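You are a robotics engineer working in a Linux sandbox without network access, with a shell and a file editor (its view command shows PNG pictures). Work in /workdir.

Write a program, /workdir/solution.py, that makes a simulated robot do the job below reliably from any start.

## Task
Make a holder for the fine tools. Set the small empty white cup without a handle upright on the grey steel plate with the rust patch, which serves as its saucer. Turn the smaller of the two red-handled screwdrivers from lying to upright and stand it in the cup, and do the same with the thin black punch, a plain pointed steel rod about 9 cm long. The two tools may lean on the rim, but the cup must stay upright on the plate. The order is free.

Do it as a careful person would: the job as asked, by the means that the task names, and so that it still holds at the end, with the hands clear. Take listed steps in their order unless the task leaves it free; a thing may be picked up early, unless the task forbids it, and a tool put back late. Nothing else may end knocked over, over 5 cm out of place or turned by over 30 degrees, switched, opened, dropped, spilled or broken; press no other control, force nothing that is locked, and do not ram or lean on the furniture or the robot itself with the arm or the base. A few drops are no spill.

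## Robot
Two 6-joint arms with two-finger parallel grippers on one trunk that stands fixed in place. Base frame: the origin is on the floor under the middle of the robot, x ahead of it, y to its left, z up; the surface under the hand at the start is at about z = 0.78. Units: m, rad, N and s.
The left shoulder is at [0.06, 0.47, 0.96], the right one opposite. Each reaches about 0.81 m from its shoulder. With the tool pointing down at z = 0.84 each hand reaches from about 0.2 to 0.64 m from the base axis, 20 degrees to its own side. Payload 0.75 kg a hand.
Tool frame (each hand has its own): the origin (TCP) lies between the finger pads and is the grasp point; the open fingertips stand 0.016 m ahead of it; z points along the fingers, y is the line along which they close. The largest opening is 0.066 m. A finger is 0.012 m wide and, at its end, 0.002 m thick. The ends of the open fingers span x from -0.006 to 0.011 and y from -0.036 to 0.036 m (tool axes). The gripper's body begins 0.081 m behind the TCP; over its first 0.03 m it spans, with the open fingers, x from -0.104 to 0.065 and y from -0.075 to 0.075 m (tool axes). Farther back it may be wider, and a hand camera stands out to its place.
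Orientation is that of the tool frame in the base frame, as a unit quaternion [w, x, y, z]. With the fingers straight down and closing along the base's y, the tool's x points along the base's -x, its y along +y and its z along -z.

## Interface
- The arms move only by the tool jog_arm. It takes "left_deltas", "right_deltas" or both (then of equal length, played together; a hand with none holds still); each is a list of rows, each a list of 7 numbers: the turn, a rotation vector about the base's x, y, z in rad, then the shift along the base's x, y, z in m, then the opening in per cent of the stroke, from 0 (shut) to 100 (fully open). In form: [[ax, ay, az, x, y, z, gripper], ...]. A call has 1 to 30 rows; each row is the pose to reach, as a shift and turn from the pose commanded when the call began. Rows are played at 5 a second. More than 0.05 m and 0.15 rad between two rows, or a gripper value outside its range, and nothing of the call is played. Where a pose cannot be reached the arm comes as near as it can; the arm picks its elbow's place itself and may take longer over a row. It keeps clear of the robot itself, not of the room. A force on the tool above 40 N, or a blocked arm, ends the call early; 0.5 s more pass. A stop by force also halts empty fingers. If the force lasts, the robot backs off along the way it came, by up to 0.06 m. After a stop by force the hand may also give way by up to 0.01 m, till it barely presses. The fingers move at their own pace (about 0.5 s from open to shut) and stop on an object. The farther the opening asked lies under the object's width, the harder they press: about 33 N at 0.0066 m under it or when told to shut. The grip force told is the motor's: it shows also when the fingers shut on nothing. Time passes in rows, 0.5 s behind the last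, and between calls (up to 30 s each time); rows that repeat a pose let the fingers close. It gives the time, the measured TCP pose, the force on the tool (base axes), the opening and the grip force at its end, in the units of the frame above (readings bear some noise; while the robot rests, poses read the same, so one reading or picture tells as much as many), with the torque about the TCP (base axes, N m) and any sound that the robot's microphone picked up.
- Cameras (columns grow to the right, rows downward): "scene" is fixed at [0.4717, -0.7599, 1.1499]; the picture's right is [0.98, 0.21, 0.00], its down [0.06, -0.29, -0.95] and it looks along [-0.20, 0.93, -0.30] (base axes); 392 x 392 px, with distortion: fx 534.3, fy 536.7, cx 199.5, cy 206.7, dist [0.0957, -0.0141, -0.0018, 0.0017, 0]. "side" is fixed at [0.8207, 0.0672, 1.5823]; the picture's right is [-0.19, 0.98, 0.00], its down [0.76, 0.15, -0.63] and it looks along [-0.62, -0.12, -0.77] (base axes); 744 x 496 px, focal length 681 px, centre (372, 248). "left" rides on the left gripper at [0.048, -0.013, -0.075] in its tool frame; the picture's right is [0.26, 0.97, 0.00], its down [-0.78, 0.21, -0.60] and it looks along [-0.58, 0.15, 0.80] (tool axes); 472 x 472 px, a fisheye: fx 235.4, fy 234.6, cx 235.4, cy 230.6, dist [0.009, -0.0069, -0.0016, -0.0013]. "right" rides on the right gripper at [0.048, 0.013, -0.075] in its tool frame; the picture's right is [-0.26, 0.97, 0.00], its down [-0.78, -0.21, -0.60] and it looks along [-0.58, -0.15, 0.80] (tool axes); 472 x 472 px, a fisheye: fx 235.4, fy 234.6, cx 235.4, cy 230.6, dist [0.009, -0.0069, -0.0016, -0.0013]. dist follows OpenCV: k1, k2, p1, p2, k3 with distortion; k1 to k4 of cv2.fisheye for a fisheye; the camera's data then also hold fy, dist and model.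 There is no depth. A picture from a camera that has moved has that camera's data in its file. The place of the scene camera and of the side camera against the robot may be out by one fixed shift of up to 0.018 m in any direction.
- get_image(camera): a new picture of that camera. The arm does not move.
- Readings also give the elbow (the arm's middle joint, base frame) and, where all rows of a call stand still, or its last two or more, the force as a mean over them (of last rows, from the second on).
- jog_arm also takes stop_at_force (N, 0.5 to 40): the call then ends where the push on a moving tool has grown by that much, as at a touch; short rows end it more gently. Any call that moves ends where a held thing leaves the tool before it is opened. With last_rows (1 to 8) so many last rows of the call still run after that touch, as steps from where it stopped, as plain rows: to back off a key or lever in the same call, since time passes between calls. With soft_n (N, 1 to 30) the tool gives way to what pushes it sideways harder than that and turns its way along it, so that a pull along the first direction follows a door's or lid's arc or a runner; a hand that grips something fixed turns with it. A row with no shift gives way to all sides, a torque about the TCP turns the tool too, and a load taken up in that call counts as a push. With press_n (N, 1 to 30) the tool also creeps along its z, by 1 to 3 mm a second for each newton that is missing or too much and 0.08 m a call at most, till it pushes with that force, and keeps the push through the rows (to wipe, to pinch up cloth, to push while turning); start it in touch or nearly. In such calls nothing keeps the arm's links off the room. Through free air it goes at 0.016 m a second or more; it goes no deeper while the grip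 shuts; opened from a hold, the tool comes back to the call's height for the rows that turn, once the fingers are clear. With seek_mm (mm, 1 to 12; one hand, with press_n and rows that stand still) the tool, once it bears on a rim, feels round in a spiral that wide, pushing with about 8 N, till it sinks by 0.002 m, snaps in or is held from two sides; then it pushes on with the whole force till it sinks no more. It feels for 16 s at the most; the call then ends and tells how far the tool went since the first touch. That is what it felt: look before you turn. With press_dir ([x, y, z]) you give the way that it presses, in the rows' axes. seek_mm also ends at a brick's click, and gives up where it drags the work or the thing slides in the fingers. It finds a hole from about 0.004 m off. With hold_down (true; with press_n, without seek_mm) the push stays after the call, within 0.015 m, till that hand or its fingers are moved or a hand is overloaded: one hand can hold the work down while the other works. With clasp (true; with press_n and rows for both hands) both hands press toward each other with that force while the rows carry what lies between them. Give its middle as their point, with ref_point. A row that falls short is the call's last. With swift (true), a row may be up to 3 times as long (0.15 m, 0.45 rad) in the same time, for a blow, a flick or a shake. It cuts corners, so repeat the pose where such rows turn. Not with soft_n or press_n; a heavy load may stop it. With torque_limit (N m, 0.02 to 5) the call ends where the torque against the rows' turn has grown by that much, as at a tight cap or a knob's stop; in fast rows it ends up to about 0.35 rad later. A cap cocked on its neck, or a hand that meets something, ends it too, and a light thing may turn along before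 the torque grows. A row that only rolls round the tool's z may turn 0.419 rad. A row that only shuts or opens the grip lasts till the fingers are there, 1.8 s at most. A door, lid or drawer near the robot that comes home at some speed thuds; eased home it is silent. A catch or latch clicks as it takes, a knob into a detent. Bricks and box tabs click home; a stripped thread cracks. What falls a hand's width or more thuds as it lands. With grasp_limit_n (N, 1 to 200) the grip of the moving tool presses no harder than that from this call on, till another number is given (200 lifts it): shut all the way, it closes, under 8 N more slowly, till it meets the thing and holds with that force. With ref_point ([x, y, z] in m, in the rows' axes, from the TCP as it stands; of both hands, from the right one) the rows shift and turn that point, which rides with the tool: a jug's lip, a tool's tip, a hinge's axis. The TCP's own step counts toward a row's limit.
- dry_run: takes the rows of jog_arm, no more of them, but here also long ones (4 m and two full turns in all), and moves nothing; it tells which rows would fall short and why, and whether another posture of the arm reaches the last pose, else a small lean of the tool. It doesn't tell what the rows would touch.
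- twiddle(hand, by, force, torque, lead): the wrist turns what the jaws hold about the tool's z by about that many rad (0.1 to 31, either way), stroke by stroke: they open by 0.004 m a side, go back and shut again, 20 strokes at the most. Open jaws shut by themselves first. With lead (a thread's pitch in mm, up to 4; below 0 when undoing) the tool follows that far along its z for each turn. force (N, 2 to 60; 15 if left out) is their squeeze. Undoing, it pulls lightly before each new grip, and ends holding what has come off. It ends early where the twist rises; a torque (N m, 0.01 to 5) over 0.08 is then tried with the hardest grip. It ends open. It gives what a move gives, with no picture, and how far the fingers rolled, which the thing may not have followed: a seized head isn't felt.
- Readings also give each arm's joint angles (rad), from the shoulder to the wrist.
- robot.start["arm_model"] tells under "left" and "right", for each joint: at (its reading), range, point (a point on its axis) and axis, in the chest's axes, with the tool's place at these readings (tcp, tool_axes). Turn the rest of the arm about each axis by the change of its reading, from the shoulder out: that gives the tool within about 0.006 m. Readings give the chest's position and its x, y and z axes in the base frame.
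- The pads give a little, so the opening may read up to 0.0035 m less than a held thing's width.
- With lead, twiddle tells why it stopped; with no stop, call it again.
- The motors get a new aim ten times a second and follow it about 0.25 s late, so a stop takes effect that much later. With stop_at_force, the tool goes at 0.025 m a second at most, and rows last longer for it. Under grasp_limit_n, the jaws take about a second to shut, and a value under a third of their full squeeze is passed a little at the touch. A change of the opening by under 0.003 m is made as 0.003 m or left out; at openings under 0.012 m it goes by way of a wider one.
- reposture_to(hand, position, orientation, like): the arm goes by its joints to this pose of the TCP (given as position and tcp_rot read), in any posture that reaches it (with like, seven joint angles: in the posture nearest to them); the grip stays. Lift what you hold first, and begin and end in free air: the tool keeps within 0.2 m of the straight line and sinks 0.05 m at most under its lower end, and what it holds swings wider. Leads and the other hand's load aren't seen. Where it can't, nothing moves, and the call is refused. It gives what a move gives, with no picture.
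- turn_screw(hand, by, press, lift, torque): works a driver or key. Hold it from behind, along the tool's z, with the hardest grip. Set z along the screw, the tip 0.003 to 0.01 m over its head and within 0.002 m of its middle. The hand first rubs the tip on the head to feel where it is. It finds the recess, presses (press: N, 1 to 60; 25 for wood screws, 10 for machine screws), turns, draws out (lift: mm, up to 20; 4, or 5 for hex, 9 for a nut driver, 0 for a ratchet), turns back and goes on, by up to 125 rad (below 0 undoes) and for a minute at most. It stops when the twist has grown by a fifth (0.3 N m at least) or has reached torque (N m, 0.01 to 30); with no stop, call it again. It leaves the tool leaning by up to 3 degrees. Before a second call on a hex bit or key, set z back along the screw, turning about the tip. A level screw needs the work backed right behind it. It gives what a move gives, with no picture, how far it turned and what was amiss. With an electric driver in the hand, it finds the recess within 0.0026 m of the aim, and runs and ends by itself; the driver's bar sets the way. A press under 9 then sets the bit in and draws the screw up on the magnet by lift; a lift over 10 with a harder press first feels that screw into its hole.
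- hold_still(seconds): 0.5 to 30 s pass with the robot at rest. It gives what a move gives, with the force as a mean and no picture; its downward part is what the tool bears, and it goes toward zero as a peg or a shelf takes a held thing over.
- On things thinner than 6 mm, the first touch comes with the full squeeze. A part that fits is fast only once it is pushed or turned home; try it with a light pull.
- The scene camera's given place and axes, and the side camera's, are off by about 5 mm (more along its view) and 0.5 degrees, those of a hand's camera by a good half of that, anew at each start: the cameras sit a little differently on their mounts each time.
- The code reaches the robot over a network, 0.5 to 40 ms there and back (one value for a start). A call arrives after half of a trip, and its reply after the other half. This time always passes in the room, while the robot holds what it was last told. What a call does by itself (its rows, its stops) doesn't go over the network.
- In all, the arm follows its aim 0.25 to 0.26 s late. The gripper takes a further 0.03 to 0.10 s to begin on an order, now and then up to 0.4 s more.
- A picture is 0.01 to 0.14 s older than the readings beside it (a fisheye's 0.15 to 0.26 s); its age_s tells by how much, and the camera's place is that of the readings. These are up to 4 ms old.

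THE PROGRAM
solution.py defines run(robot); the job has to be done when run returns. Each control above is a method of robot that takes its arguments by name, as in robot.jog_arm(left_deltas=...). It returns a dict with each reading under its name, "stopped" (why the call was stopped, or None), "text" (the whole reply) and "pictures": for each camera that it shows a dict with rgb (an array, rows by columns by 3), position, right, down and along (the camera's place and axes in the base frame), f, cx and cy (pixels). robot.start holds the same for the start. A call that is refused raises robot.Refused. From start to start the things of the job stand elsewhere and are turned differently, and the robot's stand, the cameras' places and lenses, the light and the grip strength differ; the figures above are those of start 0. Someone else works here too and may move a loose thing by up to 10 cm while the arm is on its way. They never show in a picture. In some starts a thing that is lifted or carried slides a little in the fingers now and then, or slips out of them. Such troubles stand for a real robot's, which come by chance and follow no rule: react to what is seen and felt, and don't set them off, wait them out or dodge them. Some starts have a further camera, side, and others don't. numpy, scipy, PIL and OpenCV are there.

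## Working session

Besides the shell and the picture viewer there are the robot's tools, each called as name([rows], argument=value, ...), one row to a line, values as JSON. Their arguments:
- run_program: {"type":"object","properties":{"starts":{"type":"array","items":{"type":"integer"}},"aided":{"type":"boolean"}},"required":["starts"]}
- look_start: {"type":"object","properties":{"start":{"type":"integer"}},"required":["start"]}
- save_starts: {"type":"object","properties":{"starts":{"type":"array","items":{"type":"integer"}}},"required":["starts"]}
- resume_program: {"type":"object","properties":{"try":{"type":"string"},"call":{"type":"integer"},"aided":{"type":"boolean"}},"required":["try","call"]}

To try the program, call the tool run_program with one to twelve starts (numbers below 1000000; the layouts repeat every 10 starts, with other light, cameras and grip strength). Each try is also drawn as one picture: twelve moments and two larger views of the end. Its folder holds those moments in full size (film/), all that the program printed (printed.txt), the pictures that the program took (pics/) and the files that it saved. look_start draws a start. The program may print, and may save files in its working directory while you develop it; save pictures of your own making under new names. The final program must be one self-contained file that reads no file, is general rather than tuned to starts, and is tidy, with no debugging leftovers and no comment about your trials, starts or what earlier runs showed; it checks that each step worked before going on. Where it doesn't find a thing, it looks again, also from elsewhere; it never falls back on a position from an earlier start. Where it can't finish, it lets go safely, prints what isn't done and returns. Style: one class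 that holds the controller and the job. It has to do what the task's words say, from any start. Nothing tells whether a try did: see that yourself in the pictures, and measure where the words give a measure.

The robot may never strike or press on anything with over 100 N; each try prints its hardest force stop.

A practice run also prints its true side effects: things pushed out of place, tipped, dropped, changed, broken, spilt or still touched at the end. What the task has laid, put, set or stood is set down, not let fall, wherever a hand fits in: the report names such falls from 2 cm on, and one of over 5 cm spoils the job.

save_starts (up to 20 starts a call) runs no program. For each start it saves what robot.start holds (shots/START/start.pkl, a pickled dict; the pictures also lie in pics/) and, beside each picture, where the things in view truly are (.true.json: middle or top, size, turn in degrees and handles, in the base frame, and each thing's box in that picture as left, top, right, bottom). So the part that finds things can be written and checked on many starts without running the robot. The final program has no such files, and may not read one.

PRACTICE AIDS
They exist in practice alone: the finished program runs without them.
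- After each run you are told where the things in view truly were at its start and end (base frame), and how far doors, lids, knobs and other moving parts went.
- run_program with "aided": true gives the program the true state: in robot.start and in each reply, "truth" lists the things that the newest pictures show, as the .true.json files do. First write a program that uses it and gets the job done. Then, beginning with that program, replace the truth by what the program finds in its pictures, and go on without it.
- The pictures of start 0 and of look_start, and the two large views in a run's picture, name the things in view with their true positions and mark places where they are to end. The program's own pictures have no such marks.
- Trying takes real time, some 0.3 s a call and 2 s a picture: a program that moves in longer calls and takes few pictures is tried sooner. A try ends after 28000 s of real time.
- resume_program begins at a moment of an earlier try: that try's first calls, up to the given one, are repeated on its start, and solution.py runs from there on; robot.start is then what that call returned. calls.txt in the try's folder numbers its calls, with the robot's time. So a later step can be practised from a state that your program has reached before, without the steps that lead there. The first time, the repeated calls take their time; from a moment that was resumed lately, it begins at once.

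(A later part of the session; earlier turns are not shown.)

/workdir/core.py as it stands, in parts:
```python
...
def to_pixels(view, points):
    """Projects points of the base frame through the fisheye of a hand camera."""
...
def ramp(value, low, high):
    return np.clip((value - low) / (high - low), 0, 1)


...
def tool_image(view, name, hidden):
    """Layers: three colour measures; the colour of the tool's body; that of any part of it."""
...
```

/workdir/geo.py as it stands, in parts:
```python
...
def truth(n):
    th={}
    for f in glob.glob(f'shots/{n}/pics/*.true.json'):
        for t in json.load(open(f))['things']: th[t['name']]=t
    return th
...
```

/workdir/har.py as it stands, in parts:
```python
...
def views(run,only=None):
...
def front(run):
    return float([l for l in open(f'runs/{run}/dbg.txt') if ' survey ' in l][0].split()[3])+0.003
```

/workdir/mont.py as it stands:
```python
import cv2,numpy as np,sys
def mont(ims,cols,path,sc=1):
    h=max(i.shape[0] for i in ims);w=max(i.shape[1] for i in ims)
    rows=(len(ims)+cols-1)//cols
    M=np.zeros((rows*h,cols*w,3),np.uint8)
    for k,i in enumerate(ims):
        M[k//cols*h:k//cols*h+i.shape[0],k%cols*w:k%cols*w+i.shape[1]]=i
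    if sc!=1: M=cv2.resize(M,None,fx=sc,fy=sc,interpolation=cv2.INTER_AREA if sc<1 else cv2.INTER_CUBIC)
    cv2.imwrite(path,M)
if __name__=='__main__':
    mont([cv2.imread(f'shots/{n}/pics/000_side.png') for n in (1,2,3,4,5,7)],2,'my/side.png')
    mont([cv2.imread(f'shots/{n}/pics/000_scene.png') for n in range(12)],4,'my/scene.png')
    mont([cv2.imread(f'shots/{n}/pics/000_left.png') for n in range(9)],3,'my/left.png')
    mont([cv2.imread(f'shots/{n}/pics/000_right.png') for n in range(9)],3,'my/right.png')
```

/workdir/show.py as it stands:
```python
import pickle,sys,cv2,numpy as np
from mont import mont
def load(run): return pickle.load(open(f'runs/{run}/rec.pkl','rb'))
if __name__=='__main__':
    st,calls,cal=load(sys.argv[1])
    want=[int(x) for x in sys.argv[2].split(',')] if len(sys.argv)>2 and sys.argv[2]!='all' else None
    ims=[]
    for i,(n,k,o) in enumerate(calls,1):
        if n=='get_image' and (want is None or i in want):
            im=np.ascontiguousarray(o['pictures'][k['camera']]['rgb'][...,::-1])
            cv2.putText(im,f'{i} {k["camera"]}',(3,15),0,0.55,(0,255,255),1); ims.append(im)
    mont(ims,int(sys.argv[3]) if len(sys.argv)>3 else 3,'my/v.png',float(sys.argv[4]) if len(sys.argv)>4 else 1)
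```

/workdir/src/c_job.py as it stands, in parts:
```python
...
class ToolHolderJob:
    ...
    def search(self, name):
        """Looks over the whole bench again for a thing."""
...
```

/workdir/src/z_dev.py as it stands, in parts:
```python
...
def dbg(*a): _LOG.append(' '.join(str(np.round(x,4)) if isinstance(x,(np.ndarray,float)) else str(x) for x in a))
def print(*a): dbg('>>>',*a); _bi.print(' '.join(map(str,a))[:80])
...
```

```bash
cd /workdir && grep -v "^      find_\(cup\|plate\|lying\)" runs/008_start0/dbg.txt | cut -c1-210 | sed -n 18,150p
```

```text
18 look ('right',) ties 0 dz 0.0 op 0.0659
18 survey 43 0.2675 [ 0.   0.9 -0.4  2.6  2.7  0.1] [ 0.6  0.3 -0.3  1.1 -1.4  5.3] {'cup': ([0.463, -0.238, 0.815], 0.92), 'plate': ([0.464, -0.073, 0.788], 0.94), 'punch': ([0.352, -0.028, 0.784], 0.93), 'scr
19 travel right [ 0.482 -0.247  0.938] err [3.5 0.  1. ] [-0.2 -0.3 -0.2] F [2.1, 1.5, 5.9] t 45.5
20 look ('right',) ties 46 dz -1.1 op 0.0659
20 update cup 0.0007 truth [0.462, -0.246, 0.815]
20 update plate 0.0022 truth [0.465, -0.08, 0.784]
20 inspect ['cup', 'punch', 'screwdriver']
21 travel right [ 0.464 -0.239  0.892] err [-0.1  0.6  1.6] [-0.3  0.1  0.1] F [15.2, 8.5, -2.6] t 48.0
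22 look ('right',) ties 49 dz -1.5 op 0.0659
22 update cup 0.0007 truth [0.462, -0.246, 0.815]
24 move right [ 0.463 -0.239  0.873] err [-2.2  0.5 -0. ] [-0.  -0.   0.1] F [1.3, 0.5, 5.1] t 50.9
25 look ('right',) ties 52 dz -1.5 op 0.0659
25 update cup 0.0009 truth [0.462, -0.246, 0.815]
26 move right [ 0.463 -0.239  0.873] err [-1.8  1.1 -0.5] [0.  0.2 0.1] F [-12.4, -6.8, 0.5] t 52.5
27 move right [ 0.463 -0.239  0.873] err [-0.5  0.4 -0.2] [-0.  -0.   0.2] F [-12.5, -6.9, 0.4] t 53.5
27 approach cup ('right', 12, 0) 0.505
28 move right [ 0.463 -0.239  0.833] err [ 2.1 -1.   1. ] [ 0.1 -0.4 -0. ] F [2.9, 1.8, 6.6] t 56.0
29 look ('right',) ties 55 dz -1.5 op 0.0659
29 update cup 0.0007 truth [0.462, -0.246, 0.815]
30 grip ('right', 0.0) 0.0526 32.7
31 move right [ 0.463 -0.239  0.854] err [-0.5 -0.7 -0.7] [ 0.  -0.1 -0.3] F [1.0, 0.8, -9.1] t 59.9
32 look ('right',) ties 58 dz -1.6 op 0.0526
      find_held_cup [] (0.88, [[0.4612, -0.2396, 0.8003], [0.4614, -0.2405, 0.8702]])
32 update_held cup 0.0018 mid [ 0.4613 -0.2401  0.8352] truth [0.46, -0.247, 0.834] d [-1.3 -6.9 -1.2]
34 travel right [ 0.465 -0.07   0.854] err [-0.8  0.8 -0.2] [0.  0.4 0.3] F [3.4, 2.5, 4.9] t 70.0
35 look ('right',) ties 61 dz -1.9 op 0.0526
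      find_held_cup [] (0.92, [[0.4627, -0.07, 0.7999], [0.4628, -0.07, 0.8699]])
35 update_held cup 0.0019 mid [ 0.4628 -0.07    0.8349] truth [0.465, -0.077, 0.835] d [ 2.2 -7.   0.1]
35 update plate 0.0023 truth [0.465, -0.08, 0.784]
36 move right [ 0.464 -0.073  0.84 ] err [1.5 1.2 1.9] [-0.1 -0.3  0.1] F [10.7, 10.9, 9.9] t 72.5
37 grip ('right', 0.066) 0.0659 0.0
40 travel right [ 0.474 -0.081  0.947] err [ 0.6 -1.5 -4.3] [-0.4  0.2  0.1] F [7.5, 6.6, 5.5] t 79.9
41 look ('right',) ties 64 dz -1.9 op 0.0659
41 update cup 0.0007 truth [0.467, -0.079, 0.823]
41 update plate 0.0008 truth [0.465, -0.08, 0.784]
41 inspect ['punch', 'screwdriver']
42 travel right [ 0.321 -0.007  0.847] err [-0.4  1.4  3.1] [ 1.  -0.5  0.1] F [-8.4, -19.2, 0.7] t 86.7
43 look ('right',) ties 67 dz -2.0 op 0.0659
43 update punch 0.0006 truth [0.355, -0.034, 0.783]
45 move right [ 0.321 -0.008  0.813] err [-0.3 -0.6 -0.9] [ 0.2  0.  -0.2] F [-3.1, -4.1, 3.7] t 90.8
46 look ('right',) ties 70 dz -1.9 op 0.0207
46 update punch 0.0011 truth [0.355, -0.034, 0.783]
46 approach punch ('right', 1, 10) 1.0868
47 move right [ 0.321 -0.007  0.803] err [1.4 1.5 2.1] [ 0.2 -0.1  0.1] F [-8.3, -17.2, 3.1] t 92.9
48 move right [ 0.321 -0.007  0.803] err [2.3 1.6 1.7] [ 0.4 -0.3  0.1] F [1.6, 2.6, 2.7] t 93.8
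49 move right [ 0.321 -0.007  0.803] err [ 0.2 -0.7 -0.5] [-0.1 -0.1 -0.4] F [0.5, 0.5, 3.0] t 94.9
50 move right [ 0.321 -0.007  0.795] err [-0.   0.8  2.1] [ 0.4 -0.1 -0.1] F [2.4, 3.1, 9.1] t 96.3
51 touch_down right [ 0.321 -0.007  0.797] err [0.7 0.8 0.5] [ 0.3 -0.3 -0.1] F [0.9, -0.5, -4.0] t 97.2
52 grip ('right', 0.0) 0.0055 33.3
53 look ('right',) ties 73 dz -2.0 op 0.0055
53 update punch 0.0035 truth [0.356, -0.032, 0.785]
  !! 55 jog_arm ['stopped in row 6 (right hand): the held thing left the tool; the commanded pose is now the measured one']
>>> stand_tool: the right arm stopped in row 6 (right hand): the held thing left the tool; the commanded pose is now the measured one
56 regain ('left',) {'right'} [ 0.     0.018  0.008  0.     0.    -0.002]
57 grip ('right', 0.021) 0.0211 0.1
59 regain ('right',) set() [ 0.     0.018  0.008  0.    -0.002  0.   ]
60 travel right [ 0.477 -0.076  0.948] err [-0.2 -2.3 -3.9] [-0.3  0.4  0.1] F [3.9, 2.3, 5.2] t 112.0
61 look ('right',) ties 76 dz -1.9 op 0.0659
61 update cup 0.0006 truth [0.467, -0.079, 0.823]
61 update plate 0.0005 truth [0.465, -0.08, 0.784]
62 travel right [ 0.465 -0.085  0.947] err [-1.5  0.6 -5.1] [-0.3  0.2 -0.2] F [7.7, 8.1, 4.9] t 116.8
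63 look ('right',) ties 79 dz -2.2 op 0.0659
63 update cup 0.0007 truth [0.467, -0.079, 0.823]
      find_standing_tool ['punch'] (0.15, [[0.4457, -0.0876, 0.8644], [0.4693, -0.0477, 0.792]])
64 travel right [ 0.423 -0.062  0.938] err [0.3 2.7 1.8] [ 0.8 -0.1 -0.3] F [1.9, 3.5, 4.7] t 120.8
65 look ('right',) ties 82 dz -1.6 op 0.0659
65 update cup 0.0009 truth [0.467, -0.079, 0.823]
      find_standing_tool ['punch'] (0.13, [[0.4471, -0.0857, 0.8653], [0.4708, -0.0485, 0.7915]])
65 inspect ['punch', 'screwdriver']
66 travel right [ 0.352 -0.042  1.032] err [-1.5 -0.4 -0.9] [-0.3  0.2  0.1] F [9.3, 16.2, 1.4] t 125.4
67 look ('right',) ties 85 dz -1.6 op 0.0659
67 update punch 0.1901 truth [0.309, -0.037, 0.783]
68 travel right [ 0.305 -0.046  0.949] err [1.9 0.2 0.6] [ 0.3 -0.3  0.2] F [10.6, 18.3, 1.9] t 128.4
69 look ('right',) ties 88 dz -1.5 op 0.0659
69 update punch 0.0005 truth [0.309, -0.037, 0.783]
70 travel right [ 0.307 -0.07   0.847] err [1.2 1.1 2.5] [ 0.2 -0.   0.2] F [2.2, 2.4, 5.8] t 134.7
71 look ('right',) ties 91 dz -1.4 op 0.0659
71 update punch 0.0007 truth [0.309, -0.037, 0.783]
73 move right [ 0.307 -0.07   0.813] err [1.  1.3 0.6] [-0.  -0.1 -0.1] F [1.0, 0.4, 5.5] t 138.7
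74 look ('right',) ties 94 dz -1.2 op 0.0211
74 update punch 0.0004 truth [0.309, -0.037, 0.783]
75 move right [ 0.307 -0.071  0.813] err [-0.7 -0.   0.2] [-0.  -0.1  0.3] F [10.4, 14.0, -5.5] t 141.0
75 approach punch ('right', 1, 10) 1.1505
76 move right [ 0.307 -0.071  0.803] err [-1.5 -0.3 -0.3] [-0.2  0.   0.1] F [0.1, 0.4, 5.4] t 142.3
77 move right [ 0.307 -0.071  0.795] err [-1.3 -0.5  1.6] [-0.2  0.   0.1] F [-2.7, -2.9, 9.3] t 143.7
78 move right [ 0.307 -0.071  0.792] err [-1.1 -0.4  4.1] [-0.1 -0.   0.5] F [-3.4, -4.8, 12.1] t 144.8
79 touch_down right [ 0.307 -0.071  0.797] err [-1.1 -0.4 -0.5] [-0.2  0.1  0.5] F [1.6, 2.0, -4.0] t 145.7
80 grip ('right', 0.0) 0.0055 33.7
81 look ('right',) ties 97 dz -1.2 op 0.0055
81 update punch 0.001 truth [0.309, -0.037, 0.784]
  !! 83 jog_arm ['stopped in row 8 (right hand): the held thing left the tool; the commanded pose is now the measured one']
>>> stand_tool: the right arm stopped in row 8 (right hand): the held thing left the tool; the commanded pose is now the measured one
84 regain ('left',) {'right'} [ 0.     0.018  0.008  0.     0.002 -0.002]
85 grip ('right', 0.021) 0.0211 0.1
87 regain ('right',) set() [0.    0.018 0.006 0.    0.002 0.   ]
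88 travel right [ 0.462 -0.084  0.947] err [-0.4  0.6 -0.8] [ 0.1  0.2 -0.1] F [-15.2, -17.7, -4.5] t 160.7
89 look ('right',) ties 100 dz -1.2 op 0.0659
89 update cup 0.0008 truth [0.467, -0.079, 0.823]
89 update plate 0.0008 truth [0.465, -0.08, 0.784]
90 travel right [ 0.476 -0.078  0.948] err [-1.1  0.2 -5.8] [-0.5  0.3  0.3] F [6.0, 5.0, 4.7] t 165.5
91 look ('right',) ties 103 dz -1.3 op 0.0659
91 update cup 0.0 truth [0.467, -0.079, 0.823]
      find_standing_tool ['punch'] (0.1, [[0.4424, -0.0812, 0.8657], [0.4749, -0.051, 0.792]])
92 travel right [ 0.478 -0.112  0.938] err [ 2.6 -2.2  1.3] [-0.3 -0.6 -0.1] F [2.6, 0.7, 5.7] t 170.6
93 look ('right',) ties 106 dz -1.6 op 0.0659
93 update cup 0.0024 truth [0.467, -0.079, 0.823]
      find_standing_tool ['punch'] (0.07, [[0.4425, -0.0797, 0.8628], [0.477, -0.0496, 0.79]])
93 inspect ['punch', 'screwdriver']
94 travel right [ 0.335 -0.036  1.036] err [ 0.2 -0.   2.5] [0.1 0.4 0. ] F [-11.6, -21.1, -9.8] t 177.0
95 look ('right',) ties 109 dz -1.6 op 0.0659
95 update punch 0.1646 truth [0.312, -0.043, 0.783]
96 travel right [ 0.316 -0.045  0.949] err [-1.3 -0.1 -1.4] [ 0.1  0.1 -0.1] F [10.7, 18.2, 1.4] t 180.2
97 look ('right',) ties 112 dz -1.6 op 0.0659
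97 update punch 0.0935 truth [0.312, -0.043, 0.783]
98 travel right [ 0.326 -0.041  0.891] err [ 0.8 -0.3 -0.3] [-0.2 -0.1  0.2] F [1.8, 3.8, 6.0] t 183.3
99 look ('right',) ties 115 dz -1.7 op 0.0659
99 update punch 0.0005 truth [0.312, -0.043, 0.783]
100 travel right [ 0.27 -0.4   1.1 ] err [-4.7 -0.5  3.9] [ 0.4 -1.2  0.1] F [1.4, 1.9, -8.2] t 188.9
101 travel left [ 0.314 -0.002  0.847] err [-0.8 -0.2 -2.4] [-0.1  0.1 -0.1] F [-9.2, 15.6, 2.6] t 194.3
102 look ('left',) ties 118 dz -1.8 op 0.0659
102 update punch 0.0001 truth [0.312, -0.043, 0.783]
104 move left [ 0.314 -0.002  0.813] err [-0.7 -0.9  0.3] [ 0.1  0.  -0. ] F [0.2, -3.3, 4.6] t 198.5
105 look ('left',) ties 121 dz -1.7 op 0.0211
105 update punch 0.0004 truth [0.312, -0.043, 0.783]
105 approach punch ('left', 1, 10) 1.3668
106 move left [ 0.314 -0.002  0.803] err [ 1.5  0.8 -0.1] [ 0.1  0.  -0. ] F [1.5, -2.1, 5.4] t 201.2
107 move left [ 0.314 -0.002  0.795] err [1.3 1.2 1.5] [0.2 0.1 0.1] F [3.2, -1.8, 11.8] t 202.5
108 move left [ 0.314 -0.002  0.792] err [1.5 1.1 3.9] [ 0.1  0.1 -0. ] F [3.0, -1.3, 15.0] t 203.6
109 touch_down left [ 0.314 -0.002  0.797] err [2.6 1.3 0.9] [ 0.1 -0.2 -0.2] F [-5.4, 7.3, -4.3] t 204.6
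110 grip ('left', 0.0) 0.0055 33.2
111 look ('left',) ties 124 dz -1.6 op 0.0055
111 update punch 0.0023 truth [0.315, -0.044, 0.784]
  !! 112 jog_arm ['stopped in row 6 (left hand): the held thing left the tool; the commanded pose is now the measured one']
```

```bash
cd /workdir && grep -E ">>>|held|hover|aim_at|standing|approach|grip " runs/008_start0/dbg.txt | cut -c1-200 | sed -n 18,110p
```

```text
>>> stand_tool: the right arm stopped in row 8 (right hand): the held thing left the tool; the commanded pose is now the measured one
85 grip ('right', 0.021) 0.0211 0.1
      find_standing_tool ['punch'] (0.1, [[0.4424, -0.0812, 0.8657], [0.4749, -0.051, 0.792]])
      find_standing_tool ['punch'] (0.07, [[0.4425, -0.0797, 0.8628], [0.477, -0.0496, 0.79]])
105 approach punch ('left', 1, 10) 1.3668
110 grip ('left', 0.0) 0.0055 33.2
  !! 112 jog_arm ['stopped in row 6 (left hand): the held thing left the tool; the commanded pose is now the measured one']
>>> stand_tool: the left arm stopped in row 6 (left hand): the held thing left the tool; the commanded pose is now the measured one
113 grip ('left', 0.021) 0.0211 0.0
133 approach punch ('left', 1, 10) 1.3491
141 grip ('left', 0.0) 0.0055 32.4
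149 hover ('left', 'punch') 30 1.043 tilt 70.0
      find_held_tool [] (0.24, [[-0.0074, 0.0006, 0.0132], [0.0762, 0.0006, 0.0335]])
152 update_held punch inf mid [ 0.4664 -0.0727  0.9166] truth [0.466, -0.082, 0.918] d [-0.4 -9.3  1.4]
      find_held_tool [] (-0.15, [[-0.0074, 0.0006, 0.0133], [0.0763, 0.0006, 0.033]])
156 update_held punch inf mid [ 0.4668 -0.0736  0.9202] truth [0.466, -0.082, 0.921] d [-0.8 -8.4  0.8]
      find_held_tool [] (0.12, [[-0.0055, 0.0006, 0.0099], [0.0553, 0.0006, 0.0707]])
160 update_held punch inf mid [ 0.467  -0.074   0.9227] truth [0.466, -0.083, 0.923] d [-1.  -9.   0.3]
>>> stand_tool: the punch was not seen at rest over the cup
165 grip ('left', 0.021) 0.0215 0.1
177 approach punch ('left', 1, 10) 1.3086
182 grip ('left', 0.0) 0.0055 32.8
186 hover ('left', 'punch') 30 1.0678 tilt 70.0
      find_held_tool [] (0.19, [[-0.0069, 0.0008, 0.0116], [0.077, 0.0008, 0.0301]])
189 update_held punch inf mid [ 0.4665 -0.0734  0.9195] truth [0.466, -0.082, 0.92] d [-0.5 -8.6  0.5]
      find_held_tool [] (0.41, [[-0.0068, 0.0008, 0.0119], [0.0779, 0.0008, 0.0269]])
193 update_held punch 0.0004 mid [ 0.4676 -0.0737  0.919 ] truth [0.467, -0.082, 0.919] d [-0.6 -8.3 -0. ]
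194 hover ('left', 'punch', [30]) 30 1.1183 tilt 70.0
      find_held_tool [] (0.5, [[-0.0068, 0.0008, 0.0117], [0.0776, 0.0008, 0.0286]])
196 update_held punch 0.0018 mid [ 0.4692 -0.069   0.9106] truth [0.468, -0.077, 0.91] d [-1.2 -8.  -0.6]
200 hover ('left', 'punch', [30]) 30 1.0094 tilt 69.0
      find_held_tool [] (0.59, [[-0.0068, 0.0008, 0.0117], [0.0776, 0.0008, 0.0286]])
202 update_held punch 0.0 mid [ 0.4666 -0.0725  0.9172] truth [0.465, -0.081, 0.919] d [-1.6 -8.5  1.8]
202 aim_at_cup ('left', 'punch') 1.0094 foot [-0.0059  0.0017  0.0185]
      find_held_tool [] (0.31, [[-0.0068, 0.0008, 0.012], [0.0781, 0.0008, 0.0257]])
204 update_held punch 0.003 mid [ 0.4672 -0.0724  0.8926] truth [0.467, -0.081, 0.893] d [-0.2 -8.6  0.4]
>>> stand_tool: the punch was not seen to go into the cup
212 grip ('left', 0.021) 0.0215 0.0
225 approach punch ('left', 1, 10) 1.3053
232 grip ('left', 0.0) 0.0055 33.3
  !! 235 jog_arm ['stopped in row 7 (left hand): the held thing left the tool; the commanded pose is now the measured one']
>>> stand_tool: the left arm stopped in row 7 (left hand): the held thing left the tool; the commanded pose is now the measured one
236 grip ('left', 0.021) 0.0211 0.0
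      find_standing_tool ['punch'] (0.08, [[0.4406, -0.0764, 0.8655], [0.4768, -0.0503, 0.792]])
      find_standing_tool ['punch'] (0.07, [[0.4574, -0.0919, 0.8613], [0.4756, -0.048, 0.7897]])
253 approach screwdriver ('left', 1, 20) 1.032
258 grip ('left', 0.0) 0.0105 33.0
264 hover ('left', 'screwdriver') 30 0.7957 tilt 60.0
      find_held_tool [] (0.9, [[-0.0062, 0.0002, 0.0079], [0.0739, 0.0014, 0.0443]])
267 update_held screwdriver 0.006 mid [ 0.468  -0.0717  0.9162] truth [0.467, -0.081, 0.918] d [-1.  -9.3  1.8]
271 hover ('left', 'screwdriver', [30]) 30 0.71 tilt 56.0
      find_held_tool [] (0.92, [[-0.006, 0.0002, 0.0081], [0.0747, 0.0014, 0.0433]])
273 update_held screwdriver 0.0012 mid [ 0.4681 -0.0727  0.9176] truth [0.468, -0.082, 0.92] d [-0.1 -9.3  2.4]
273 aim_at_cup ('left', 'screwdriver') 0.71 foot [-0.0048  0.0029  0.0172]
>>> stand_tool: the screwdriver was not seen to go into the cup
280 grip ('left', 0.026000000000000002) 0.0265 0.1
      find_standing_tool ['punch'] (0.07, [[0.4407, -0.0767, 0.8652], [0.4776, -0.0507, 0.792]])
      find_standing_tool ['punch'] (0.06, [[0.457, -0.0932, 0.8631], [0.476, -0.0497, 0.7914]])
296 approach screwdriver ('left', 1, 20) 1.1303
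301 grip ('left', 0.0) 0.0105 33.2
304 hover ('left', 'screwdriver') 30 0.7954 tilt 60.0
      find_held_tool [] (0.83, [[-0.0076, 0.0004, 0.0087], [0.0751, -0.0014, 0.0386]])
307 update_held screwdriver 0.0004 mid [ 0.4677 -0.0709  0.9178] truth [0.467, -0.078, 0.919] d [-0.7 -7.1  1.2]
307 aim_at_cup ('left', 'screwdriver') 0.7954 foot [-0.0058  0.0042  0.0167]
      find_held_tool [] (0.88, [[-0.0076, 0.0004, 0.0087], [0.0753, -0.0014, 0.0381]])
309 update_held screwdriver 0.0005 mid [ 0.469  -0.0712  0.89  ] truth [0.469, -0.078, 0.892] d [ 0.  -6.8  2. ]
>>> stand_tool: the screwdriver was not seen to go into the cup
316 grip ('left', 0.026000000000000002) 0.0265 0.0
      find_standing_tool ['punch'] (0.06, [[0.44, -0.0741, 0.8649], [0.4801, -0.0524, 0.792]])
      find_standing_tool ['punch'] (0.06, [[0.4571, -0.0924, 0.8619], [0.4758, -0.0487, 0.7903]])
332 approach screwdriver ('left', 1, 20) 1.1354
337 grip ('left', 0.0) 0.0105 32.5
340 hover ('left', 'screwdriver') 30 0.793 tilt 60.0
      find_held_tool [] (0.92, [[-0.0052, 0.0004, 0.0098], [0.0778, 0.0006, 0.039]])
343 update_held screwdriver 0.0024 mid [ 0.465  -0.0717  0.9147] truth [0.465, -0.08, 0.918] d [ 0.  -8.3  3.3]
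343 aim_at_cup ('left', 'screwdriver') 0.793 foot [-0.0077  0.0027  0.0143]
      find_held_tool [] (0.83, [[-0.0047, 0.0004, 0.01], [0.0786, 0.0006, 0.0383]])
345 update_held screwdriver 0.001 mid [ 0.4657 -0.0713  0.8853] truth [0.466, -0.08, 0.89] d [ 0.3 -8.7  4.7]
>>> stand_tool: the screwdriver was not seen to go into the cup
352 grip ('left', 0.026000000000000002) 0.0265 0.0
      find_standing_tool ['punch'] (0.05, [[0.4409, -0.0751, 0.8644], [0.4825, -0.0547, 0.792]])
      find_standing_tool ['punch'] (0.07, [[0.4532, -0.0901, 0.8619], [0.4759, -0.0494, 0.7897]])
372 approach screwdriver ('left', 1, 20) 1.1366
378 grip ('left', 0.0) 0.0105 32.6
382 hover ('left', 'screwdriver') 30 0.7976 tilt 60.0
      find_held_tool [] (0.89, [[-0.0065, 0.0006, 0.0081], [0.0748, 0.0001, 0.0416]])
385 update_held screwdriver 0.0032 mid [ 0.4712 -0.0707  0.9179] truth [0.471, -0.079, 0.92] d [-0.2 -8.3  2.1]
385 aim_at_cup ('left', 'screwdriver') 0.7976 foot [0.0009 0.002  0.0179]
      find_held_tool [] (0.85, [[-0.0052, 0.0006, 0.0087], [0.0764, 0.0001, 0.0418]])
387 update_held screwdriver 0.0015 mid [ 0.4694 -0.0699  0.8834] truth [0.47, -0.078, 0.888] d [ 0.6 -8.1  4.6]
>>> stand_tool: the screwdriver was not seen to go into the cup
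394 grip ('left', 0.026000000000000002) 0.0265 0.1
      find_standing_tool ['punch'] (0.08, [[0.4392, -0.0757, 0.8655], [0.4748, -0.0486, 0.792]])
```

```bash
cd /workdir && cat show2.py; grep -nE "^(15[0-9]|160|20[2-7]|27[3-6]) |find_cup" runs/008_start0/dbg.txt | grep -A1 -B2 -E "update cup" | tail -60 | cut -c1-170 | grep -A30 "152 update" | head -40; python3 show2.py 4 1 008_start0:152,156,160,193,204,206,275,311
```

```text
import sys,cv2,numpy as np
from show import load
from mont import mont
# usage: show2.py cols scale run:ids run:ids ...
ims=[]
for a in sys.argv[3:]:
    run,ids=a.split(':'); st,calls,cal=load(run)
    for i in map(int,ids.split(',')):
        n,k,o=calls[i-1]
        im=np.ascontiguousarray(o['pictures'][k['camera']]['rgb'][...,::-1])
        cv2.putText(im,f'{run[-7:]} {i} {k["camera"]}',(3,465),0,0.6,(0,255,255),1); ims.append(im)
mont(ims,int(sys.argv[1]),'my/v.png',float(sys.argv[2]))
308:152 update cup 0.0009 truth [0.467, -0.079, 0.823]
309:153 travel right [ 0.27 -0.4   1.1 ] err [-2.7 -1.9  5. ] [ 0.5 -0.9 -0.3] F [9.9, 3.7, 6.4] t 284.9
--
315:      find_cup [0.015] (0.69, [[0.465, -0.0719, 0.7877], [0.465, -0.0719, 0.8577]])
316:      find_cup [0.15] (0.69, [[0.465, -0.0719, 0.7877], [0.465, -0.0719, 0.8577]])
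317:156 update cup 0.0008 truth [0.467, -0.079, 0.823]
318:157 travel right [ 0.27 -0.4   1.1 ] err [-0.3  1.8  2.4] [ 0.3 -0.7  0.1] F [10.3, 4.4, 5.7] t 294.2
--
324:      find_cup [0.015] (0.74, [[0.4661, -0.0701, 0.7854], [0.4661, -0.0701, 0.8554]])
325:      find_cup [0.15] (0.74, [[0.4661, -0.0701, 0.7854], [0.4661, -0.0701, 0.8554]])
326:160 update cup 0.0031 truth [0.467, -0.079, 0.823]
334:      find_cup [0.015] (0.91, [[0.4653, -0.0717, 0.788], [0.4653, -0.0717, 0.858]])
--
404:      find_cup [0.015] (0.79, [[0.4654, -0.0711, 0.7864], [0.4654, -0.0711, 0.8564]])
405:      find_cup [0.15] (0.79, [[0.4654, -0.0711, 0.7864], [0.4654, -0.0711, 0.8564]])
406:202 update cup 0.0007 truth [0.467, -0.079, 0.823]
407:202 aim_at_cup ('left', 'punch') 1.0094 foot [-0.0059  0.0017  0.0185]
--
410:      find_cup [0.015] (0.78, [[0.4655, -0.0717, 0.7869], [0.4655, -0.0717, 0.8569]])
411:      find_cup [0.15] (0.78, [[0.4655, -0.0717, 0.7869], [0.4655, -0.0717, 0.8569]])
412:204 update cup 0.0007 truth [0.467, -0.079, 0.823]
414:204 update_held punch 0.003 mid [ 0.4672 -0.0724  0.8926] truth [0.467, -0.081, 0.893] d [-0.2 -8.6  0.4]
--
417:      find_cup [0.015] (0.47, [[0.4645, -0.0716, 0.7905], [0.4647, -0.0716, 0.8605]])
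418:      find_cup [0.15] (0.47, [[0.4645, -0.0716, 0.7905], [0.4647, -0.0716, 0.8605]])
419:206 update cup inf truth [0.467, -0.079, 0.823]
427:      find_cup [0.015] (0.9, [[0.4653, -0.072, 0.788], [0.4653, -0.072, 0.858]])
--
534:      find_cup [0.015] (0.58, [[0.4655, -0.0718, 0.7872], [0.4655, -0.0718, 0.8572]])
535:      find_cup [0.15] (0.58, [[0.4655, -0.0718, 0.7872], [0.4655, -0.0718, 0.8572]])
536:273 update cup 0.0008 truth [0.467, -0.079, 0.823]
```

View /workdir/my/v.png

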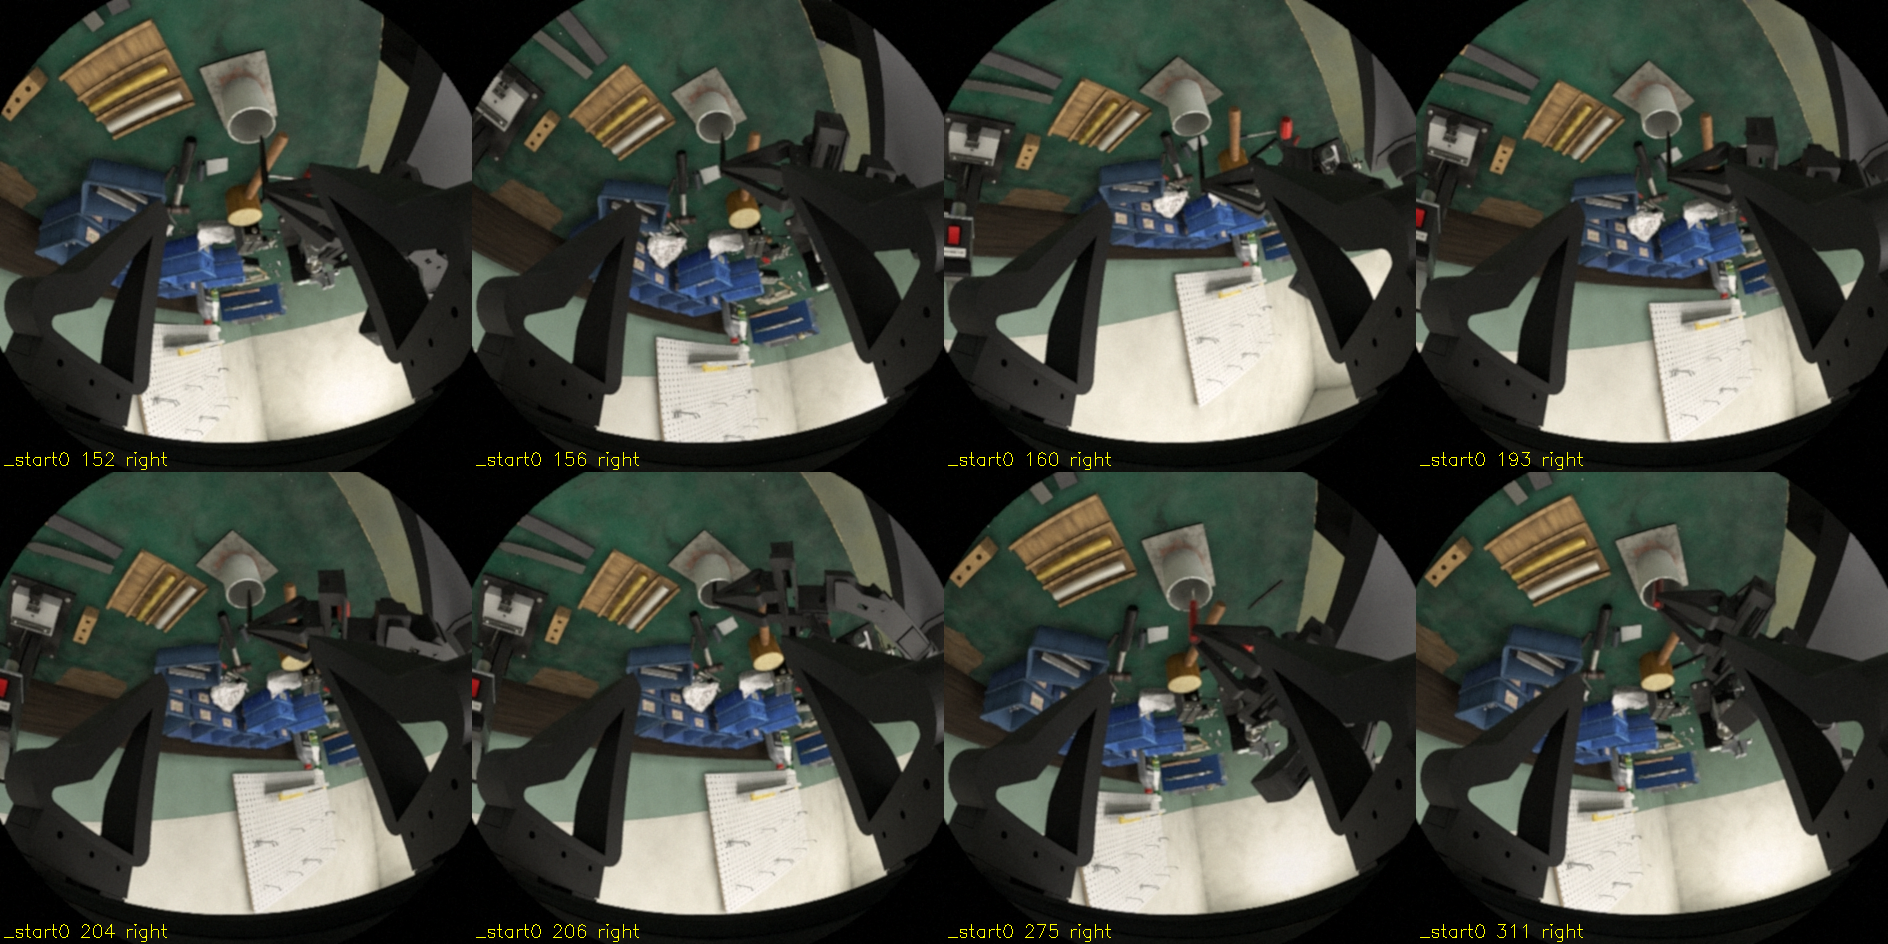

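```bash
cd /workdir && cat > t18.py <<'E'
from har import *
import sys,re
# zoom on held tool in watcher views: rgb crop, light, body-layer
def crops(run,calls):
    L=open(f'runs/{run}/dbg.txt').read().split('\n'); ims=[]
    for v in views(run,calls):
        l=[l for l in L if l.startswith(f'{v.call} update_held')]
        if not l: continue
        name=l[0].split()[2]; mid=np.array(re.search(r'mid \[(.*?)\]',l[0]).group(1).split(),float)
        u=to_pixels(v,mid).round().astype(int); s=np.s_[max(u[1]-45,0):max(u[1]-45,0)+90,u[0]-30:u[0]+30]
        im=tool_image(v,name,())
        g=lambda a,lo,hi: np.repeat((255*ramp(a,lo,hi)).astype(np.uint8)[...,None],3,2)
        row=np.hstack([np.clip(v.rgb[...,::-1][s]*1.6,0,255).astype(np.uint8),g(v.light[s],-1.5,1.5),g(im[...,3][s],0,1)])
        ims.append(cv2.resize(row,None,fx=3.4,fy=3.4,interpolation=cv2.INTER_NEAREST))
        y=u[1]; print(run,v.call,'light',v.light[y,u[0]-5:u[0]+6].round(1),'green',v.green[y,u[0]-5:u[0]+6].round(1),'warm',v.warm[y,u[0]-2:u[0]+3].round(1))
    return ims
ims=[]
for a in sys.argv[1:]:
    run,ids=a.split(':'); ims+=crops(run,list(map(int,ids.split(','))))
mont(ims,3,'my/v.png',1)
E
grep -E "update_held punch" runs/008_start{6,8,12}/dbg.txt -B1 -h | grep -v "^--" | cut -c1-150 | paste - - | awk '{print $3,$10,$12,$13}' | head -40; python3 t18.py 008_start0:152,156,160,193,204
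```

```text
(0.4, 59 punch 0.0031
(0.67, 61 punch 0.0025
(0.64, 63 punch 0.0
(-0.51, 53 punch inf
(-0.38, 57 punch inf
(0.38, 61 punch 0.1147
(-0.01, 66 punch inf
(-0.19, 90 punch inf
(-0.58, 94 punch inf
(-0.03, 98 punch inf
(-0.12, 152 punch inf
(-0.74, 156 punch inf
(0.25, 160 punch 0.1231
(0.15, 166 punch inf
(-0.26, 192 punch inf
(-0.76, 196 punch inf
(-0.03, 200 punch inf
(-0.33, 228 punch inf
(-0.72, 232 punch inf
(-0.08, 236 punch inf
(0.7, 62 punch 0.0526
(0.56, 68 punch 0.052
(0.71, 74 punch 0.0537
(0.36, 80 punch 0.1225
(0.75, 110 punch 0.0569
(0.09, 116 punch inf
(0.21, 120 punch inf
(0.29, 124 punch 0.0435
(0.31, 130 punch 0.0136
(0.11, 134 punch inf
008_start0 152 light [-0.3 -0.4 -0.5 -0.8 -1.1 -1.3 -1.4 -1.3 -0.7 -0.1  0.3] green [ 0.3  0.2  0.1  0.1  0.1  0.1  0.  -0.1 -0.3 -0.3 -0.3] warm [0.3 0.3 0.3 0.2 0.4]
008_start0 156 light [-0.  -0.  -0.1 -0.2 -0.6 -1.  -1.3 -1.3 -1.  -0.5 -0.2] green [0.4 0.4 0.4 0.4 0.3 0.3 0.3 0.3 0.4 0.3 0.3] warm [0.2 0.2 0.3 0.4 0.4]
008_start0 160 light [ 0.   0.  -0.1 -0.3 -0.7 -1.2 -1.5 -1.1 -0.6 -0.3 -0.1] green [0.4 0.4 0.4 0.3 0.3 0.3 0.3 0.3 0.3 0.3 0.3] warm [0.2 0.2 0.3 0.4 0.3]
008_start0 193 light [ 0.8  0.8  0.7  0.4 -0.2 -1.  -0.8 -0.   0.5  0.8  1. ] green [-0.  -0.  -0.  -0.  -0.  -0.1 -0.1 -0.  -0.  -0.  -0. ] warm [0.1 0.1 0.2 0.2 0.1]
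008_start0 204 light [-0.1 -0.1 -0.2 -0.4 -0.7 -1.1 -1.1 -0.8 -0.4 -0.2 -0.1] green [0.4 0.3 0.3 0.2 0.1 0.1 0.3 0.5 0.5 0.5 0.6] warm [0.2 0.3 0.3 0.3 0.3]
```

```bash
cd /workdir && grep -E ">>>|held|hover|aim_at|standing|approach|grip |update cup" runs/008_start12/dbg.txt | cut -c1-170 | sed -n 10,70p; python3 show2.py 4 1 008_start12:62,68,74,80 008_start8:53,57,61,66
```

```text
37 update_held cup 0.0007 mid [ 0.5108 -0.0931  0.8382] truth [0.515, -0.091, 0.837] d [ 4.2  2.1 -1.2]
39 grip ('right', 0.066) 0.0659 0.1
43 update cup 0.0014 truth [0.514, -0.092, 0.823]
48 approach punch ('right', 1, 10) 3.3014
54 grip ('right', 0.0) 0.0054 30.2
59 hover ('right', 'punch') -45 0.9504 tilt 70.0
      find_held_tool [] (0.7, [[-0.0068, -0.0009, 0.0042], [0.0472, 0.0007, 0.0711]])
62 update_held punch 0.0526 mid [ 0.5356 -0.0921  0.9222] truth [0.519, -0.088, 0.918] d [-16.6   4.1  -4.2]
62 update cup 0.001 truth [0.514, -0.092, 0.823]
65 hover ('right', 'punch') 0 0.2589 tilt 29.0
      find_held_tool [] (0.56, [[-0.0104, -0.0009, 0.0103], [0.074, 0.0007, 0.0266]])
68 update_held punch 0.052 mid [ 0.4968 -0.1023  0.9305] truth [0.5, -0.1, 0.93] d [ 3.2  2.3 -0.5]
68 update cup 0.0009 truth [0.514, -0.092, 0.823]
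71 hover ('right', 'punch') -45 0.9473 tilt 69.0
      find_held_tool [] (0.71, [[-0.0064, -0.0009, 0.0039], [0.0457, 0.0007, 0.0723]])
74 update_held punch 0.0537 mid [ 0.537  -0.0928  0.9203] truth [0.519, -0.088, 0.915] d [-18.    4.8  -5.3]
74 update cup 0.0011 truth [0.514, -0.092, 0.823]
77 hover ('right', 'punch') 0 0.2554 tilt 27.0
      find_held_tool [] (0.36, [[0.0096, -0.0009, 0.0087], [-0.0716, 0.0007, 0.037]])
80 update_held punch 0.1225 mid [ 0.5412 -0.064   0.957 ] truth [0.5, -0.099, 0.93] d [-41.2 -35.  -27. ]
80 update cup 0.001 truth [0.514, -0.092, 0.823]
>>> stand_tool: the right hand can't stand the punch as it holds it
86 grip ('right', 0.021) 0.0205 0.1
90 update cup 0.0017 truth [0.514, -0.092, 0.823]
97 approach punch ('right', 1, 10) 1.2384
102 grip ('right', 0.0) 0.0054 30.4
107 hover ('right', 'punch') -45 0.9552 tilt 70.0
      find_held_tool [] (0.75, [[-0.0035, -0.0009, 0.0073], [0.0507, -0.0002, 0.0741]])
110 update_held punch 0.0569 mid [ 0.5402 -0.0929  0.9239] truth [0.519, -0.088, 0.918] d [-21.2   4.9  -5.9]
110 update cup 0.0012 truth [0.514, -0.092, 0.823]
113 hover ('right', 'punch') 0 0.2556 tilt 29.0
      find_held_tool [] (0.09, [[0.0054, -0.0009, 0.0093], [-0.0718, -0.0002, 0.0472]])
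116 update_held punch inf mid [ 0.5112 -0.0878  0.9211] truth [0.496, -0.101, 0.933] d [-15.2 -13.2  11.9]
116 update cup 0.0007 truth [0.514, -0.092, 0.823]
      find_held_tool [] (0.21, [[0.0011, -0.0009, 0.0061], [-0.0117, -0.0002, 0.0911]])
120 update_held punch inf mid [ 0.5125 -0.0874  0.9257] truth [0.498, -0.1, 0.938] d [-14.5 -12.6  12.3]
120 update cup 0.0008 truth [0.514, -0.092, 0.823]
      find_held_tool [] (0.29, [[-0.0053, -0.0009, 0.0099], [0.0758, -0.0002, 0.0386]])
124 update_held punch 0.0435 mid [ 0.4992 -0.0991  0.9374] truth [0.498, -0.1, 0.941] d [-1.2 -0.9  3.6]
124 update cup 0.0011 truth [0.514, -0.092, 0.823]
127 hover ('right', 'punch') -60 0.7995 tilt 61.0
      find_held_tool [] (0.31, [[-0.0055, -0.0009, 0.0108], [0.0792, -0.0002, 0.0254]])
130 update_held punch 0.0136 mid [ 0.5089 -0.0904  0.9191] truth [0.513, -0.087, 0.916] d [ 4.1  3.4 -3.1]
130 update cup 0.0021 truth [0.514, -0.092, 0.823]
132 hover ('right', 'punch', [-60]) -60 1.1312 tilt 70.0
      find_held_tool [] (0.11, [[-0.0055, -0.0009, 0.0108], [0.0792, -0.0002, 0.0256]])
134 update_held punch inf mid [ 0.5139 -0.0927  0.9152] truth [0.518, -0.09, 0.912] d [ 4.1  2.7 -3.2]
134 update cup 0.0014 truth [0.514, -0.092, 0.823]
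>>> stand_tool: the punch was not seen at rest over the cup
>>> free_hands: the right arm has no way to [0.376 0.03  0.876]
>>> free_hands: the right arm has no way to [0.376 0.03  0.876]
>>> free_hands: the right arm has no way to [0.376 0.03  0.876]
>>> Not done: the punch is not in the cup.
>>> Not done: the screwdriver is not in the cup.
```

View /workdir/my/v.png

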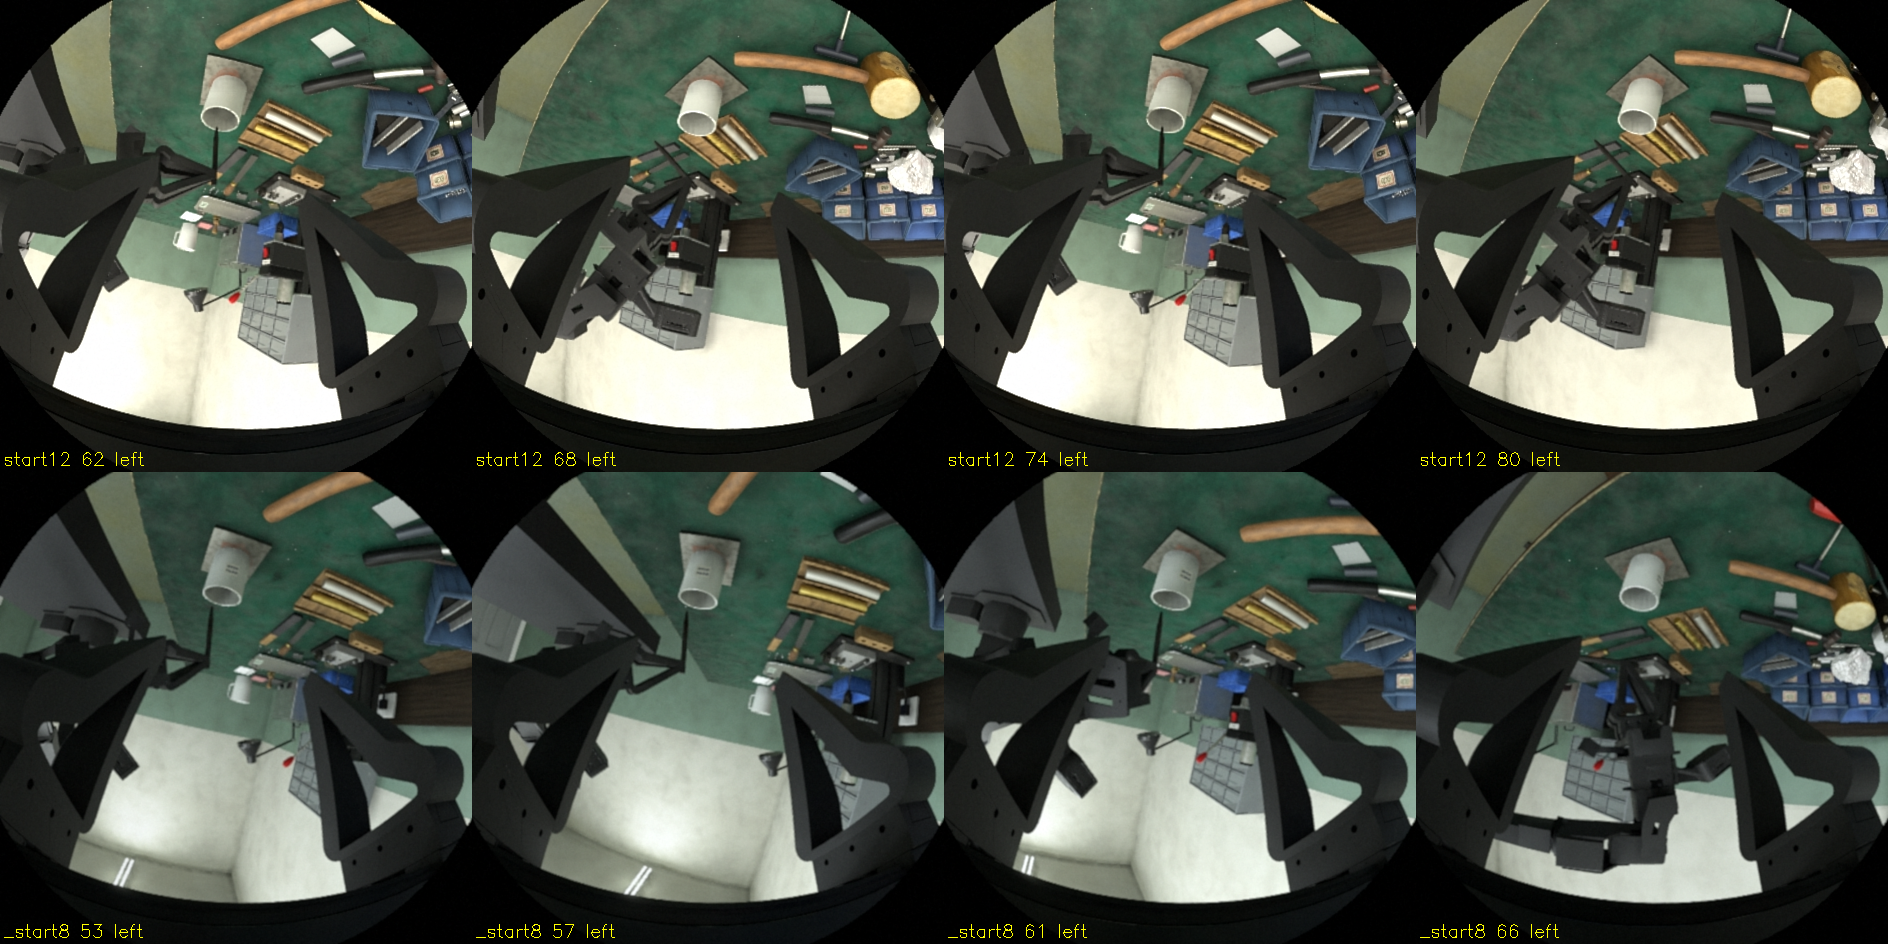

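```bash
cd /workdir && grep -E ">>>|standing|inspect|update punch|look" runs/008_start6/dbg.txt | cut -c1-150 | sed -n 18,90p | grep -v "^[0-9]* look.*op 0.0[0-5]"; grep -E "standing" -B4 runs/008_start8/dbg.txt | grep -E "standing|look" | tail -8 | cut -c1-150
```

```text
41 look ('left',) ties 69 dz 0.8 op 0.0661
41 update punch 0.0014 truth [0.293, 0.114, 0.783]
44 update punch 0.0002 truth [0.293, 0.114, 0.783]
51 update punch 0.0015 truth [0.292, 0.113, 0.784]
59 look ('right',) ties 78 dz 0.7 op 0.0658
61 look ('right',) ties 81 dz 0.9 op 0.0658
63 look ('right',) ties 84 dz 1.1 op 0.0658
69 look ('right',) ties 87 dz 1.0 op 0.0658
71 look ('right',) ties 90 dz 0.8 op 0.0658
      find_standing_tool ['punch'] (0.19, [[0.3725, -0.1783, 0.8674], [0.3327, -0.1832, 0.7913]])
73 look ('right',) ties 93 dz 0.7 op 0.0658
      find_standing_tool ['punch'] (0.29, [[0.3595, -0.165, 0.8673], [0.3463, -0.2037, 0.7916]])
73 inspect ['punch', 'screwdriver']
75 look ('right',) ties 96 dz 0.6 op 0.0658
75 update punch inf truth [0.351, -0.186, 0.835]
77 look ('right',) ties 99 dz 0.6 op 0.0658
77 update punch inf truth [0.351, -0.186, 0.835]
79 look ('right',) ties 102 dz 0.7 op 0.0658
79 update punch inf truth [0.351, -0.186, 0.835]
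81 look ('right',) ties 105 dz 0.7 op 0.0658
83 look ('right',) ties 108 dz 0.7 op 0.0658
85 look ('right',) ties 111 dz 0.5 op 0.0658
87 look ('right',) ties 114 dz 0.6 op 0.0658
90 look ('left',) ties 117 dz 0.5 op 0.0655
90 update punch inf truth [0.351, -0.186, 0.835]
92 look ('left',) ties 120 dz 0.5 op 0.0655
92 update punch inf truth [0.351, -0.186, 0.835]
94 look ('left',) ties 123 dz 0.2 op 0.0655
94 update punch inf truth [0.351, -0.186, 0.835]
>>> stand_tool: no clear view of the punch
97 look ('right',) ties 126 dz 0.2 op 0.0658
99 look ('right',) ties 129 dz 0.2 op 0.0658
      find_standing_tool ['punch'] (0.39, [[0.3656, -0.1937, 0.8773], [0.3577, -0.1857, 0.792]])
99 inspect ['screwdriver']
102 look ('left',) ties 132 dz -0.0 op 0.0655
118 look ('right',) ties 141 dz 0.1 op 0.0658
120 look ('right',) ties 144 dz 0.1 op 0.0658
122 look ('right',) ties 147 dz 0.1 op 0.0658
128 look ('right',) ties 150 dz 0.2 op 0.0658
130 look ('right',) ties 153 dz 0.1 op 0.0658
      find_standing_tool ['punch'] (0.41, [[0.3346, -0.1937, 0.8664], [0.3741, -0.1795, 0.7913]])
      find_standing_tool ['screwdriver'] (0.95, [[0.3771, -0.1951, 0.8655], [0.343, -0.1622, 0.7913]])
130 inspect []
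>>> Done: the cup is on the plate and both tools stand in it.
275 look ('right',) ties 282 dz -2.9 op 0.0655
      find_standing_tool ['screwdriver'] (0.6, [[0.3819, -0.1651, 0.8774], [0.3994, -0.1772, 0.792]])
```

```bash
cd /workdir && cat > t19.py <<'E'
from har import *
import sys,re
ims=[]
for a in sys.argv[1:]:
    run,ids=a.split(':')
    for v in views(run,list(map(int,ids.split(',')))):
        c=np.array(v.truth['cup']['centre'])+[0,0,0.035]
        u=to_pixels(v,c).round().astype(int); s=np.s_[max(u[1]-60,0):max(u[1]-60,0)+120,u[0]-60:u[0]+60]
        g=lambda a,lo,hi: cv2.applyColorMap((255*ramp(a,lo,hi)).astype(np.uint8),cv2.COLORMAP_JET)
        row=np.hstack([v.rgb[...,::-1][s],g(v.light[s],-1.5,1.5)])
        ims.append(cv2.resize(row,None,fx=2.6,fy=2.6,interpolation=cv2.INTER_CUBIC))
mont(ims,3,'my/v.png',1)
E
python3 t19.py 008_start6:69,71,73,97,99,128,130 008_start8:273,275
```

```text
(no output)
```

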